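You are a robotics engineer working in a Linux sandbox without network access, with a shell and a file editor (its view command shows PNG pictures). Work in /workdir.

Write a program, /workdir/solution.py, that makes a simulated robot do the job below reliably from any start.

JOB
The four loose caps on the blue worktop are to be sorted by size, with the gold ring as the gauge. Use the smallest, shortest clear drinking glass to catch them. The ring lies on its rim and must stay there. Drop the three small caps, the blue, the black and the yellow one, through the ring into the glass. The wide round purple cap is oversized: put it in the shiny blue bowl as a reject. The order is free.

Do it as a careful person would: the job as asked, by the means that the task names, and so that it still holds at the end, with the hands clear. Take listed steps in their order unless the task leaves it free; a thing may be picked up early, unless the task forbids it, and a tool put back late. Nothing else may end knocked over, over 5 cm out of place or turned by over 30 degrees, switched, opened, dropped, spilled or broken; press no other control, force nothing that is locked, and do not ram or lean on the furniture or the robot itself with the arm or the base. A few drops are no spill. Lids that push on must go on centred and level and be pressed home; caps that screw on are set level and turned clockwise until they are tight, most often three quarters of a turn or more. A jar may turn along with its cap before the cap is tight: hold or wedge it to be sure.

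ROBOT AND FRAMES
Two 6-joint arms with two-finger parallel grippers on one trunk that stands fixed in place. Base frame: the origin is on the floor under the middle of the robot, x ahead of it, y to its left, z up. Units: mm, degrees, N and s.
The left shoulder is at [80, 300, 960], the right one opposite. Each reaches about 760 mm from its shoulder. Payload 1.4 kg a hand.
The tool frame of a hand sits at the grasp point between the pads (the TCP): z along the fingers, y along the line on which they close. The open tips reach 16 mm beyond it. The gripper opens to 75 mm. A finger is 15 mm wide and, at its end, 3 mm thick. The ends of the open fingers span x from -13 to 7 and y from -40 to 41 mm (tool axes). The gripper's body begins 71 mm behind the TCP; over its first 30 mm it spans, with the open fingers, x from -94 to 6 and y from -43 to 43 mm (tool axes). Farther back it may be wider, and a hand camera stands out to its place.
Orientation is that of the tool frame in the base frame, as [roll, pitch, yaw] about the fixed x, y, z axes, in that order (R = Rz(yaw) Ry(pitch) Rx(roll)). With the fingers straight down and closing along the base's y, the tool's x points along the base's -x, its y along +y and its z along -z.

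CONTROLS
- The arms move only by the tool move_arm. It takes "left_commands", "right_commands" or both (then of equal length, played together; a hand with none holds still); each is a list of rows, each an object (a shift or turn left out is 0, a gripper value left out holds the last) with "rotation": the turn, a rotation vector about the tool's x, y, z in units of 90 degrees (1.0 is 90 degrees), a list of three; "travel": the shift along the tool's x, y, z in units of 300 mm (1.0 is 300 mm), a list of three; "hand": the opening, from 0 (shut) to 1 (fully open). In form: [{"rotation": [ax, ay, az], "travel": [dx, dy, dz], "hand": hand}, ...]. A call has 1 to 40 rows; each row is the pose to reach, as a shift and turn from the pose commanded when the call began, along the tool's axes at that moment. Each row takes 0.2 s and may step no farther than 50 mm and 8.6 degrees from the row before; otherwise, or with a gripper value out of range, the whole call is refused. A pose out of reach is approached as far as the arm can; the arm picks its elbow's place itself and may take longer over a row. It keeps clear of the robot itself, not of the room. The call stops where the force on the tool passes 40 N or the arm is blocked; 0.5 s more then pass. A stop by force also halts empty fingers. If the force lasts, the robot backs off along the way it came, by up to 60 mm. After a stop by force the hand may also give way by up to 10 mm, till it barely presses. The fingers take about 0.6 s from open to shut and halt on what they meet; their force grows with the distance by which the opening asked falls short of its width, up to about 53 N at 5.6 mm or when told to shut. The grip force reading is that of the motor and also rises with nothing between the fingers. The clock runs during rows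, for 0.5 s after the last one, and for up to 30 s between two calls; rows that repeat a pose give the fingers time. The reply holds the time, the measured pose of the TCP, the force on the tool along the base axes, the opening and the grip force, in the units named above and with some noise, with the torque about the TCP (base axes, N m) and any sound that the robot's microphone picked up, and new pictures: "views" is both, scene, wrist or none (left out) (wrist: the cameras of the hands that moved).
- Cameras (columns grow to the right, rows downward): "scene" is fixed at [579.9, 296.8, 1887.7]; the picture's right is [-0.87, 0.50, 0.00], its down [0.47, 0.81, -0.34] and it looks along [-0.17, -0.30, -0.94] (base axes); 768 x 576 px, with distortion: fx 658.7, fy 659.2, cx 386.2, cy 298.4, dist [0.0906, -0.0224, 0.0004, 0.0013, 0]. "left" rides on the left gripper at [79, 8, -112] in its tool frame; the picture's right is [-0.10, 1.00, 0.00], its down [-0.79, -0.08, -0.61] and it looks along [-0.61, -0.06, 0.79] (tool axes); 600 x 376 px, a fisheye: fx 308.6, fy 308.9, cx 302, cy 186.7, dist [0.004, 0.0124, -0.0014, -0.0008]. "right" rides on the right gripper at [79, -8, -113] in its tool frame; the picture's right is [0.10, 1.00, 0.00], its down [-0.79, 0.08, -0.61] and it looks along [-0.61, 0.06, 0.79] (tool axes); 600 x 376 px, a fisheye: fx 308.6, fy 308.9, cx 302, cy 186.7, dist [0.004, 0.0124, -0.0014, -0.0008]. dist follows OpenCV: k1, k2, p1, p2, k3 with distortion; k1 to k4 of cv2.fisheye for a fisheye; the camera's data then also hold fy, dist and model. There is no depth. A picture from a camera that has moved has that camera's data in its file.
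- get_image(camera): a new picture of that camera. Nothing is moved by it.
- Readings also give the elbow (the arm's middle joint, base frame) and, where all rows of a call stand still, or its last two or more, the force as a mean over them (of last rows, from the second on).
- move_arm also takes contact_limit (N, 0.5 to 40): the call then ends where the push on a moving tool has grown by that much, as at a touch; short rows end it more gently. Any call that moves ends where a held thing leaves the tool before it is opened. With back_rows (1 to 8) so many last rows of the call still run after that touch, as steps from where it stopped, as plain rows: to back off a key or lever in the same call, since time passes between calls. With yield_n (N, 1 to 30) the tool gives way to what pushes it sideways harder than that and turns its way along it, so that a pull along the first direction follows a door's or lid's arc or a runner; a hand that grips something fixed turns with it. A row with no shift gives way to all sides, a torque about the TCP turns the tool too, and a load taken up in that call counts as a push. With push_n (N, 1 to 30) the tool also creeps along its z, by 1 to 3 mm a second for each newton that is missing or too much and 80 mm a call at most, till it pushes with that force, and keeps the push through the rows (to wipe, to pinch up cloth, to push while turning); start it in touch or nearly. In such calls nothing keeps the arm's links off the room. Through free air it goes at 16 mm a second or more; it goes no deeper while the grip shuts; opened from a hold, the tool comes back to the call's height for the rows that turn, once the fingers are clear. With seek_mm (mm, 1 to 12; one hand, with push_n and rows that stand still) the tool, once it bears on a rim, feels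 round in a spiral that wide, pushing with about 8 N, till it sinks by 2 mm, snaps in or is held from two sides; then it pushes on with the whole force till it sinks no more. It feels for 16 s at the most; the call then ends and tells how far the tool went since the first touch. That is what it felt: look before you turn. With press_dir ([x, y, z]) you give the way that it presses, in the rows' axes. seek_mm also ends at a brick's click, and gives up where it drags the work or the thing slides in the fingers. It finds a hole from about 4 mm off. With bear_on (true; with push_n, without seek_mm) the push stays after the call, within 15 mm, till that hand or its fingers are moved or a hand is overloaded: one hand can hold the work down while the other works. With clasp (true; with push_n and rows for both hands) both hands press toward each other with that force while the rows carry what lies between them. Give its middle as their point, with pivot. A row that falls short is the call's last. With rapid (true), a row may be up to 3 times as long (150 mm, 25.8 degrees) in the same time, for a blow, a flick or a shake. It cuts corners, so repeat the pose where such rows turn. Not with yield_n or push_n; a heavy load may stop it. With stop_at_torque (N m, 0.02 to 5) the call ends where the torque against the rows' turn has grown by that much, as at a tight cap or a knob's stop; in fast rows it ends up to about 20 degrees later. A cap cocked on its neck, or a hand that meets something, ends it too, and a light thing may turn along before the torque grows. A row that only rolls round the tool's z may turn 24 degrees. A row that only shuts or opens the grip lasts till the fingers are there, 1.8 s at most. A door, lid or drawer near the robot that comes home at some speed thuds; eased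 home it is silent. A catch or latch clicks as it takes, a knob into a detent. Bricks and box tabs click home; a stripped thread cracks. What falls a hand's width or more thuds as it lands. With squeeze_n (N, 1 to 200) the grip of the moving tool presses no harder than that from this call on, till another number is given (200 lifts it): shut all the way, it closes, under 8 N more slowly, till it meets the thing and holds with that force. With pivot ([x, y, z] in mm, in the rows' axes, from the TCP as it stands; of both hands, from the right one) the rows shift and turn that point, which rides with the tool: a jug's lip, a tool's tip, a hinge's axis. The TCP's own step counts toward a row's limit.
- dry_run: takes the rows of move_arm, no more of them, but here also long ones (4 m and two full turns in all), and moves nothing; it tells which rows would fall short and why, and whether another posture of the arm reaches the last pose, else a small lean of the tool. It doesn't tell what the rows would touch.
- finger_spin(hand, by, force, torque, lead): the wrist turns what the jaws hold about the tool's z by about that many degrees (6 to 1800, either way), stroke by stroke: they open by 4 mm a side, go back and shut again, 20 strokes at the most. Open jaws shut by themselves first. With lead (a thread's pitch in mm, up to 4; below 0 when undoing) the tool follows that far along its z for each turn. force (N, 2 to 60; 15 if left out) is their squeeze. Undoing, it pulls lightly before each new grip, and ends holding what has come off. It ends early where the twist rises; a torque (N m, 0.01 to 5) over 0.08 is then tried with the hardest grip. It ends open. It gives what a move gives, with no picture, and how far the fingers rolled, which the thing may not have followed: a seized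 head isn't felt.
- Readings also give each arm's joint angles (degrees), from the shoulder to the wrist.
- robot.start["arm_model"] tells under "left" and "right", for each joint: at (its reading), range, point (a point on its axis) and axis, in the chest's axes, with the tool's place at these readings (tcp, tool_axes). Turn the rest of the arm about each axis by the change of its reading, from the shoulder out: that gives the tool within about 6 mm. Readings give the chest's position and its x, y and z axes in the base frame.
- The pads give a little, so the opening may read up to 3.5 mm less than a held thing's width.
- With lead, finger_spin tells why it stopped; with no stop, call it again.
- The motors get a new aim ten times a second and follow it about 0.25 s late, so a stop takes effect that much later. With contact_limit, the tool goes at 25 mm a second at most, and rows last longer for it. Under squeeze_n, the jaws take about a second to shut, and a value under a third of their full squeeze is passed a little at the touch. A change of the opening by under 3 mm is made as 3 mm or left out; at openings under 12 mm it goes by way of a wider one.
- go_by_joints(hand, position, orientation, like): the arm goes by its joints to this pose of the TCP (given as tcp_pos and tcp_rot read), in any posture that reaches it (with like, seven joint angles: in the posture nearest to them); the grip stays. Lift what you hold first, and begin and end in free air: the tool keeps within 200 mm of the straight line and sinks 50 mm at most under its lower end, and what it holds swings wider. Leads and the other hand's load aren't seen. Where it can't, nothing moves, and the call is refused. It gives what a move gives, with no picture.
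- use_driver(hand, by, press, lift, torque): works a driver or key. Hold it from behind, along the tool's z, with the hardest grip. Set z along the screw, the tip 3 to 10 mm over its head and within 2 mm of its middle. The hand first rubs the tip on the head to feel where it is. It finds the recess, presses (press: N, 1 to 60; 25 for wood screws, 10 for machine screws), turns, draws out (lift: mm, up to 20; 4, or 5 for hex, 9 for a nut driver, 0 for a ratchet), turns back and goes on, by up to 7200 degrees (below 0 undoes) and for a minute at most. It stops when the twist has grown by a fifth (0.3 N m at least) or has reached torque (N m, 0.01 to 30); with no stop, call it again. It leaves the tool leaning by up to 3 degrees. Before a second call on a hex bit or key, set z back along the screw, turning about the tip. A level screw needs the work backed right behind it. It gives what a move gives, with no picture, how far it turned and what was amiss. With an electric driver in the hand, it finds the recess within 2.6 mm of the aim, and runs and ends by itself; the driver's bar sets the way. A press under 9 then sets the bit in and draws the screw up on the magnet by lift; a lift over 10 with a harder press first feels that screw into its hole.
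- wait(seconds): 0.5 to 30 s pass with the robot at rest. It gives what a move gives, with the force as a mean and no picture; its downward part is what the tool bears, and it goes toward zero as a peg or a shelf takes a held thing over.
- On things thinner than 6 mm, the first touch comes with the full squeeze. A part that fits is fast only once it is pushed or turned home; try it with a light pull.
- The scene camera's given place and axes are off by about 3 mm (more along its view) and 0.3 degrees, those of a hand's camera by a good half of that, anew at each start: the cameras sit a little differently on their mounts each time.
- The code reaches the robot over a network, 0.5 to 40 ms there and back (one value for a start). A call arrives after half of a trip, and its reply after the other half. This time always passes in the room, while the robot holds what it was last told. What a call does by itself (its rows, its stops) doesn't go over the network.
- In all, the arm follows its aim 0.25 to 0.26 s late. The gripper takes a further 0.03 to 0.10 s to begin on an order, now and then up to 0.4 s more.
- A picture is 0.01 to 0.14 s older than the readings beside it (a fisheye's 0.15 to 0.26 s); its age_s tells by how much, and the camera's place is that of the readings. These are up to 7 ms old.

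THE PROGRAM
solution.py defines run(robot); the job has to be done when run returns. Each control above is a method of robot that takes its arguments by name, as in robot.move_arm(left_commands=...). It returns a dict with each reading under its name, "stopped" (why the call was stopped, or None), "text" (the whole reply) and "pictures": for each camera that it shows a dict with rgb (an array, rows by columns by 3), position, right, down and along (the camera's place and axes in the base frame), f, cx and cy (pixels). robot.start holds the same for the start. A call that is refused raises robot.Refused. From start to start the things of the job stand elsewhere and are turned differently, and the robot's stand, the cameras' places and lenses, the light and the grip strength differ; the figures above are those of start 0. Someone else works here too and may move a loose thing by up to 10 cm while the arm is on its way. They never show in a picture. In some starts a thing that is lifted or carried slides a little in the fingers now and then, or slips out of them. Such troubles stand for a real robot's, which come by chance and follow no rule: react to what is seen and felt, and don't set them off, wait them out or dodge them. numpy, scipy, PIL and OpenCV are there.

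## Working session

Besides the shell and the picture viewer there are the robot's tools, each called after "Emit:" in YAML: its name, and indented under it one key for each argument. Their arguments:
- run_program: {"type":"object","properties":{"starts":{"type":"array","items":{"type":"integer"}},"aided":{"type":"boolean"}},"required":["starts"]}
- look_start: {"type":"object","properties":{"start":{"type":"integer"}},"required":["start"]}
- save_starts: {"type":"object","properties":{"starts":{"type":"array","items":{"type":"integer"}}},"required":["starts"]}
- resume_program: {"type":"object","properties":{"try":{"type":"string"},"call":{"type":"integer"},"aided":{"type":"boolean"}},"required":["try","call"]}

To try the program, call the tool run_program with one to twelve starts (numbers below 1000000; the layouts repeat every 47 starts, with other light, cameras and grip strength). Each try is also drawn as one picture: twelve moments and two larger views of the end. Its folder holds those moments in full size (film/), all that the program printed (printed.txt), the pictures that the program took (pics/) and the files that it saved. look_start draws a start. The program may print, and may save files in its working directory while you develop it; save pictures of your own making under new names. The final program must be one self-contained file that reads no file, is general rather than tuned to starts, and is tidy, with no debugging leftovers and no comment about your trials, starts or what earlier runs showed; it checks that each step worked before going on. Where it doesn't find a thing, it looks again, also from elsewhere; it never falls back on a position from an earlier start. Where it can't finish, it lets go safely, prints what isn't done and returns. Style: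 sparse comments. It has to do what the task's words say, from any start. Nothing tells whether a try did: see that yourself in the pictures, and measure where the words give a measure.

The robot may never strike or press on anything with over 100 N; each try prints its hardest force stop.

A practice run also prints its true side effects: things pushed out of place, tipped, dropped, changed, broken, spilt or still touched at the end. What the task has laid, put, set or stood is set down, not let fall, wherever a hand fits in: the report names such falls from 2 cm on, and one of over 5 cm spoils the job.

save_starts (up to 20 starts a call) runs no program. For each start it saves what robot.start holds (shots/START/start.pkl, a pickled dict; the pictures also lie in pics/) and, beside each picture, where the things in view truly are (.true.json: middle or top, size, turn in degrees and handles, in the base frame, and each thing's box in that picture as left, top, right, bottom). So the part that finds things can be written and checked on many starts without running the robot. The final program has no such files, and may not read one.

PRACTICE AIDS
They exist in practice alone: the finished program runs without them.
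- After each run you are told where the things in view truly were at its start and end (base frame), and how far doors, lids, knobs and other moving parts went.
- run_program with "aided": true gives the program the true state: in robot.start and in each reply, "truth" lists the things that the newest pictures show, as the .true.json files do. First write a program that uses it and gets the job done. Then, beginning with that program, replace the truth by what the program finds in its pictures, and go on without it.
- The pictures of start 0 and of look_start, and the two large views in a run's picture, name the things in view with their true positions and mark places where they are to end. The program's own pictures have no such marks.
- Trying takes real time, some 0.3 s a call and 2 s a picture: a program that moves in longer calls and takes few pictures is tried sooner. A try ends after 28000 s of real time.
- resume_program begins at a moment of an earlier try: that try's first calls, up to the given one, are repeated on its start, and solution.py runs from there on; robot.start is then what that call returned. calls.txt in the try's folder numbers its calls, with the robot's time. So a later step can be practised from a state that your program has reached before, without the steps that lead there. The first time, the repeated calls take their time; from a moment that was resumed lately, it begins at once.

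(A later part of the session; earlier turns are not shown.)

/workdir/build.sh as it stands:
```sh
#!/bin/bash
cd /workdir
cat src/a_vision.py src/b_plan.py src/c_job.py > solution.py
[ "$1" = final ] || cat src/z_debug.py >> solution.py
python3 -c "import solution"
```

View /workdir/v/a.png

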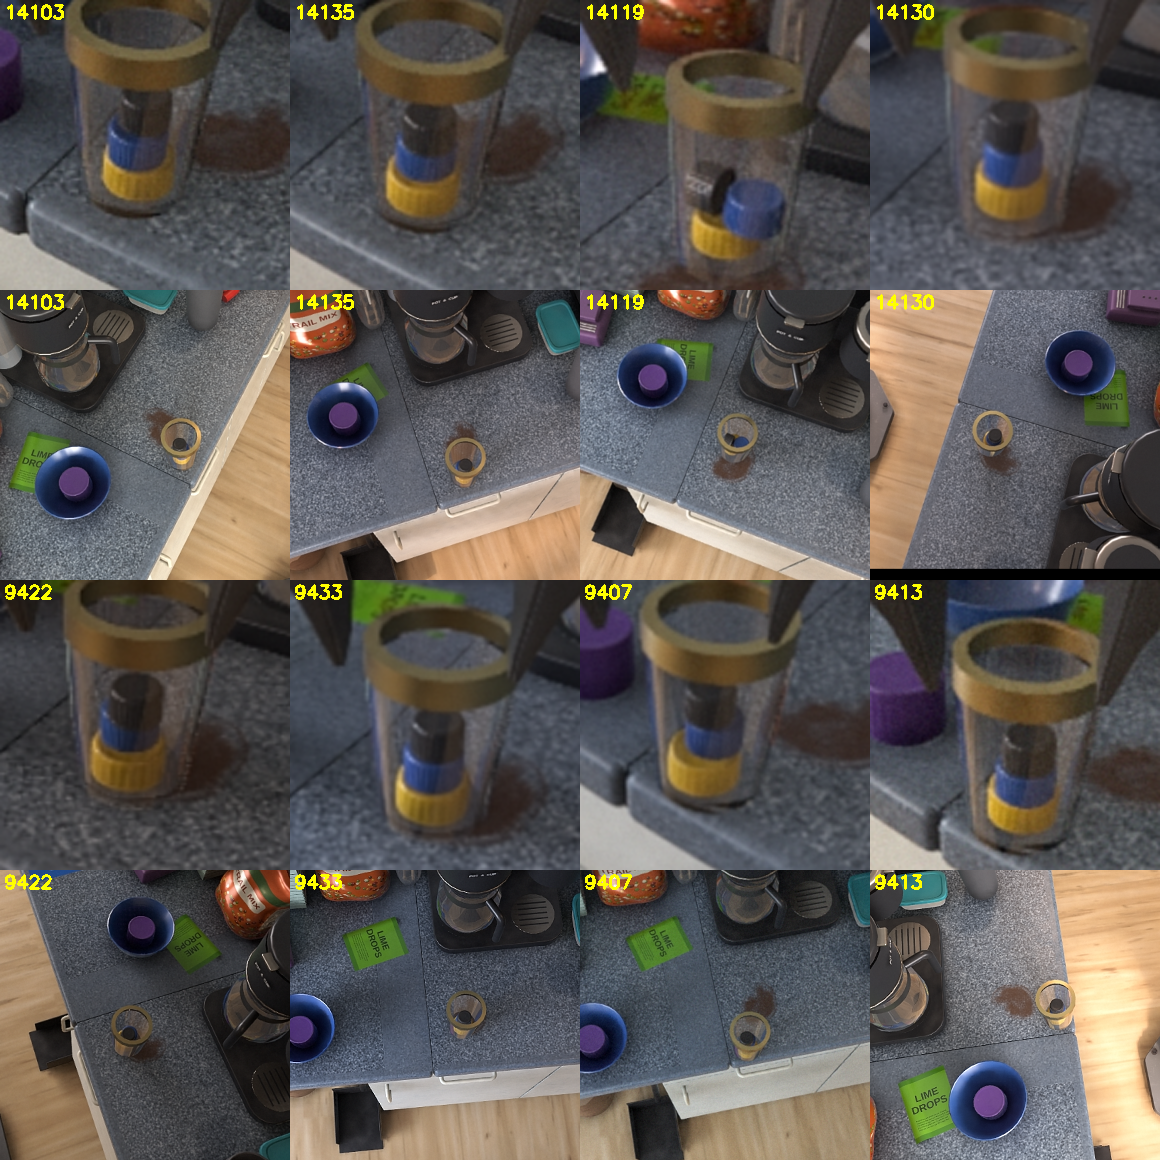

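```bash
cd /workdir && ./build.sh final && cp solution.py sol_final_033.py && sed -n 36,310p solution.py; awk 'length>120' solution.py | wc -l; grep -n "open(\|pickle\|truth\|import " solution.py; python3 -m pyflakes solution.py 2>&1 | head
```

```text
def unit(v):
    return v / np.maximum(np.linalg.norm(v, axis=-1, keepdims=True), 1e-9)


def ramp(x, zero, one):
    return np.clip((x - zero) / (one - zero), 0, 1)


def turn(vector):
    return Rotation.from_rotvec(vector, degrees=True).as_matrix()


def level(angle):
    return np.array([np.cos(np.radians(angle)), np.sin(np.radians(angle)), 0.0])


def sample(image, pixels):
    return map_coordinates(image, [pixels[..., 1], pixels[..., 0]], order=1, cval=np.nan)


def circle(centre, axis, radius):
    a = unit(np.cross(axis, UP if abs(axis[2]) < 0.7 else level(0)))
    angles = np.linspace(0, 2 * np.pi, 48, endpoint=False)[:, None]
    return centre + radius * (np.cos(angles) * a + np.sin(angles) * np.cross(axis, a))


@dataclass
class Thing:
    name: str
    centre: np.ndarray
    axis: np.ndarray = field(default_factory=UP.copy)
    score: float = 0.0

    @property
    def radius(self):
        return SIZES[self.name][0]

    @property
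    def half_height(self):
        return SIZES[self.name][1]

    @property
    def lying(self):
        return abs(self.axis[2]) < 0.7

    def points(self):
        r, h = self.radius, self.half_height
        profile = {"ring": [(r, -h), (r, h)], "bowl": [(30, -h), (48.5, -14), (59, 3), (r, h)]}
        return np.vstack([circle(self.centre + height * self.axis, self.axis, radius)
                          for radius, height in profile.get(self.name, [(r, -h), (r, h - 2), (r - 2, h)])])

    def apart(self, other):
        return float(np.linalg.norm((self.centre - other.centre)[:2]))


class View:
    """A picture with its camera."""

    def __init__(self, picture):
        self.position = np.array(picture["position"], float)
        u, _, vt = np.linalg.svd(np.column_stack([picture[k] for k in ("right", "down", "along")]))
        self.axes = u @ vt
        self.focal = np.array([picture["f"], picture.get("fy", picture["f"])])
        self.middle = np.array([picture["cx"], picture["cy"]])
        self.dist = np.array(picture.get("dist", np.zeros(5)), float)
        self.fisheye = picture.get("model") == "fisheye"
        self.log = np.log(cv2.GaussianBlur(picture["rgb"].astype(np.float32), (0, 0), 0.6) + 8)
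        self.white = np.zeros(3)
        self.located = not self.fisheye

    def project(self, points):
        q = (points - self.position) @ self.axes
        k = self.dist
        if self.fisheye:
            r = np.maximum(np.hypot(q[..., 0], q[..., 1]), 1e-9)
            t = np.arctan2(r, q[..., 2])
            scale = t * np.polyval([*k[3::-1], 1], t * t) / r
            return q[..., :2] * scale[..., None] * self.focal + self.middle
        x, y = q[..., 0] / q[..., 2], q[..., 1] / q[..., 2]
        r2 = x * x + y * y
        scale = np.polyval([k[4], k[1], k[0], 1], r2)
        bent = [x * scale + 2 * k[2] * x * y + k[3] * (r2 + 2 * x * x),
                y * scale + 2 * k[3] * x * y + k[2] * (r2 + 2 * y * y)]
        return np.stack(bent, -1) * self.focal + self.middle

    def scale(self, point):
        """Pixels per mm at this point."""
        return self.focal[0] / np.linalg.norm(point - self.position)

    def moved(self, rotation, shift, pivot):
        view = copy.copy(self)
        view.axes = rotation @ self.axes
        view.position = pivot + shift + rotation @ (self.position - pivot)
        return view

    def without(self, thing):
        """This view with a thing blanked out."""
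        view = copy.copy(self)
        hull = cv2.convexHull(self.project(thing.points()).astype(np.int32))
        hidden = cv2.fillConvexPoly(np.zeros(self.log.shape[:2], np.uint8), hull, 1)
        view.log = np.where(cv2.dilate(hidden, np.ones((7, 7)))[..., None], np.nan, self.log)
        return view

    def from_above(self, image, height, step=1):
        """The image laid on a level plane over AREA, and where that plane is well seen."""
        x, y = np.mgrid[0:AREA[2]:step, 0:AREA[3]:step]
        points = np.dstack([x + AREA[0], y + AREA[1], np.full(x.shape, height)])
        u, v = self.project(points).astype(np.float32).transpose(2, 0, 1)
        seen = (u > 2) & (v > 2) & (u < image.shape[1] - 3) & (v < image.shape[0] - 3)
        seen &= unit(self.position - points)[..., 2] > 0.22
        return cv2.remap(image.astype(np.float32), u, v, cv2.INTER_CUBIC), seen

    def speckle(self):
        flat, seen = self.from_above(self.log.mean(2), WORKTOP)
        fine = cv2.GaussianBlur(flat, (0, 0), 0.8) - cv2.GaussianBlur(flat, (0, 0), 3)
        return fine * seen / (np.sqrt(cv2.GaussianBlur(fine * fine, (0, 0), 5)) + 0.004), seen

    def balance(self, worktop_points):
        pixels = self.project(worktop_points)
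        self.white = np.array([np.nanmedian(sample(self.log[..., c], pixels)) for c in range(3)])

    def likeness(self, name):
        """From 0 to 1, how much each pixel has this thing's colour, relative to the worktop's."""
        r, g, b = (self.log - self.white).transpose(2, 0, 1)
        light, warm, green = (r + g + b) / 3, r - b, g - (r + b) / 2
        if name == "yellow":
            return ramp(warm, 0.5, 1.2) * ramp(green, 0.12, 0.32) * ramp(r - g, -0.05, 0.08)
        if name == "black":
            return (ramp(2 * np.minimum(warm, 0.25) - light, 0.05, 0.85)
                    * ramp(warm, 0.55, 0.4) * ramp(abs(green), 0.2, 0.1))
        if name in ("blue", "bowl"):
            return ramp(warm, -0.08, -0.5) * ramp(abs(green), 0.35, 0.2)
        if name == "purple":
            return ramp(green, -0.08, -0.36) * ramp(warm, 0.45, 0.2)
        if name == "ring":
            return ramp(warm, 0.2, 0.55) * ramp(green, 0.01, 0.1) * ramp(green, 0.36, 0.24) * ramp(r - g, 0, 0.08)
        return ((abs(warm) < 0.25) & (abs(green) < 0.1) & (abs(light) < 0.6)).astype(np.float32)


def match_speckle(view, reference, reach, half=13):
    """Worktop points that are matched beyond doubt, each with the pixel of the view at which it shows."""
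    flat, seen = view.speckle()
    reference, pairs = np.pad(reference, reach), []
    for i, j in product(*(range(half, n - half, 10) for n in AREA[2:])):
        patch = np.s_[i - half:i + half + 1, j - half:j + half + 1]
        if not seen[patch].all():
            continue
        around = reference[i - half:i + half + 2 * reach + 1, j - half:j + half + 2 * reach + 1]
        score = cv2.matchTemplate(around, flat[patch], cv2.TM_CCOEFF_NORMED)
        a, b = np.unravel_index(score.argmax(), score.shape)
        best = score[a, b]
        if best < 0.48 or min(a, b) == 0 or max(a, b) == 2 * reach:
            continue
        da, db = ((p - q) / (2 * (p + q - 2 * best) - 1e-9)
                  for p, _, q in (score[a - 1:a + 2, b], score[a, b - 1:b + 2]))
        score[max(a - 3, 0):a + 4, max(b - 3, 0):b + 4] = -1
        if best - score.max() > 0.14:
            pairs.append([[i + a + da - reach, j + b + db - reach, 0], [i, j, 0]])
    pairs = np.reshape(pairs, (-1, 2, 3)) + [AREA[0], AREA[1], WORKTOP]
    return pairs[:, 0], view.project(pairs[:, 1])


def locate(view, reference, pivot, sag=0):
    """Turn about the pivot and shift that bring the view to its true place, with the points that agree."""
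    x = np.array([0.0, 0, 0, 0, 0, -sag])
    for reach in (45, 20, 9, 9):
        points, pixels = match_speckle(view.moved(turn(x[:3]), x[3:], pivot), reference, reach)
        if len(points) < 12:
            return None

        def misfit(x):
            return (view.moved(turn(x[:3]), x[3:], pivot).project(points) - pixels).ravel()

        for loss, scale in (("soft_l1", 1), ("cauchy", 2), ("cauchy", 0.6)):
            x = least_squares(lambda x: np.r_[misfit(x), 0.1 * x], x, loss=loss, f_scale=scale).x
    agree = np.linalg.norm(misfit(x).reshape(-1, 2), axis=1) < 0.7
    if agree.sum() < 45 or agree.mean() < 0.7:
        return None
    return turn(x[:3]), x[3:], points[agree]


def outline(view, thing, count=64):
    """Evenly spread pixels on a thing's outline, their outward normals and the points they show."""
    points = thing.points()
    pixels = view.project(points)
    hull = cv2.convexHull(pixels.astype(np.float32), returnPoints=False).ravel()
    hull = np.r_[hull, hull[0]]
    edges = np.diff(pixels[hull], axis=0)
    along = np.r_[0, np.cumsum(np.linalg.norm(edges, axis=1))]
    at = (np.arange(count) + 0.5) * along[-1] / count
    points = np.column_stack([np.interp(at, along, column) for column in points[hull].T])
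    pixels = view.project(points)
    normals = unit(edges[np.searchsorted(along, at) - 1] @ [[0, -1], [1, 0]])
    normals *= np.sign(np.sum(normals * (pixels - pixels.mean(0)), axis=1))[:, None]
    return pixels, normals, points


def fit(view, like, guess, reach, ways=FLAT, stiffness=0.01):
    """Move a thing along these directions, by about `reach` at most, till its outline lies on the colour's edge."""
    thing, moved, scale = copy.deepcopy(guess), np.zeros(len(ways)), view.scale(guess.centre)
    for span in np.maximum(scale * reach * np.array([1, 1, 0.6, 0.3, 0, 0]), 1.5 + scale):
        pixels, normals, points = outline(view, thing)
        offsets = np.arange(-span, span + 0.1, 0.25)
        across = pixels[:, None] + offsets[:, None] * normals[:, None]
        step = sample(like, across - 1.2 * normals[:, None]) - sample(like, across + 1.2 * normals[:, None])
        shown = ~np.isnan(step).any(1)
        step = np.nan_to_num(step) * shown[:, None]
        edge = offsets[np.argmax(step * (1 - 0.3 * (offsets / span) ** 2), axis=1)]
        strength = ramp(step.max(1), 0.05, 0.3)
        slope = np.column_stack([np.sum((view.project(points + way) - pixels) * normals, axis=1) for way in ways])
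        shift = np.zeros(len(ways))
        for _ in range(6):
            weight = strength / (1 + ((edge - slope @ shift) / (0.3 * span)) ** 2)
            shift = np.linalg.solve(slope.T @ (slope * weight[:, None]) + stiffness * np.eye(len(ways)),
                                    slope.T @ (weight * edge) - stiffness * moved)
        moved += shift
        thing.centre = guess.centre + moved @ ways
    on_edge = strength * ramp(abs(edge - slope @ shift), 1.6 + 0.6 * scale, 0.8 + 0.3 * scale)
    thing.score = float(on_edge.sum() / max(shown.sum(), 0.6 * len(shown)))
    if thing.name in GOAL:
        inner = sample(like, pixels.mean(0) + np.multiply.outer([0.3, 0.55, 0.8], pixels - pixels.mean(0)))
        thing.score *= float(ramp(np.nansum(inner) / max(np.isfinite(inner).sum(), 1), 0.1, 0.45))
    return thing


def fit_any_way_up(view, like, guess, reach):
    """Like fit, but a cap may also lie on its side."""
    radius, _, middle = SIZES[guess.name]
    best = fit(view, like, Thing(guess.name, np.r_[guess.centre[:2], middle]), reach)
    if guess.name in GOAL and best.score < 0.85:
        ray = view.position - guess.centre
        centre = guess.centre + ray * (WORKTOP + radius - guess.centre[2]) / ray[2]
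        lying = max((fit(view, like, Thing(guess.name, centre, level(a)), reach) for a in range(0, 180, 15)),
                    key=lambda thing: thing.score)
        if lying.score > max(best.score + 0.1, 0.65):
            return lying
    return best


def blobs(view, like, name, region):
    """The most likely places of a thing, by a round filter on the view from above."""
    radius, half_height, middle = SIZES[name]
    flat, seen = view.from_above(np.nan_to_num(like), middle + half_height * (name == "bowl"), 2)
    half = int(radius / 2) + 8
    r = 2 * np.hypot(*np.mgrid[-half:half + 1, -half:half + 1])
    inside = (r < radius) & (r > (radius - 8 if name == "ring" else -1))
    outside = (abs(r - radius) < 14) & ~inside
    response = cv2.filter2D(flat * seen, -1, inside / inside.sum() - outside / outside.sum()) * seen * region
    peaks = np.argwhere((response == maximum_filter(response, 9)) & (response > 0.1))
    peaks = sorted(peaks, key=lambda p: -response[tuple(p)])[:6]
    return [Thing(name, np.array([AREA[0] + 2 * i, AREA[1] + 2 * j, middle])) for i, j in peaks]


def colour_inside(view, name, goal):
    """How much of a cap's colour shows in the glass or the bowl, as a share of the cap's own area."""
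    radius, top = (22, WORKTOP + 65) if goal.name == "ring" else (50, WORKTOP + 50)
    ends = [np.r_[goal.centre[:2], height] for height in (WORKTOP + 7, top)]
    pixels = view.project(np.vstack([circle(end, UP, radius) for end in ends]))
    coloured = (view.likeness(name) > (0.3 if name == "blue" else 0.6)).astype(np.uint8)
    coloured = cv2.morphologyEx(coloured, cv2.MORPH_OPEN, np.ones((5, 5)))
    inside = cv2.fillConvexPoly(np.zeros_like(coloured), cv2.convexHull(pixels.astype(np.int32)), 1)
    return np.sum(coloured & inside) / (np.pi * (SIZES[name][0] * view.scale(ends[0])) ** 2)


def worktop_region(view):
    """Mask of the worktop over AREA, in steps of 2 mm."""
    flat, seen = view.from_above(view.likeness("worktop"), WORKTOP, 2)
    mask = cv2.morphologyEx(((flat > 0.5) & seen).astype(np.uint8), cv2.MORPH_OPEN, np.ones((11, 11)))
    contours, _ = cv2.findContours(mask, cv2.RETR_EXTERNAL, cv2.CHAIN_APPROX_SIMPLE)
    large = [c for c in contours if cv2.contourArea(c) > 0.3 * max(map(cv2.contourArea, contours))]
    return cv2.fillConvexPoly(np.zeros_like(mask), cv2.convexHull(np.vstack(large)), 1)


SIDE = {"left": 1, "right": -1}
CARRY = RING_TOP + 55  # height of the TCP between places
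0
7:import copy
8:from dataclasses import dataclass, field
9:from functools import lru_cache
10:from itertools import product
12:import cv2
13:import numpy as np
14:from scipy.ndimage import map_coordinates, maximum_filter
15:from scipy.optimize import least_squares
16:from scipy.spatial.transform import Rotation
python3.13: No module named pyflakes
```

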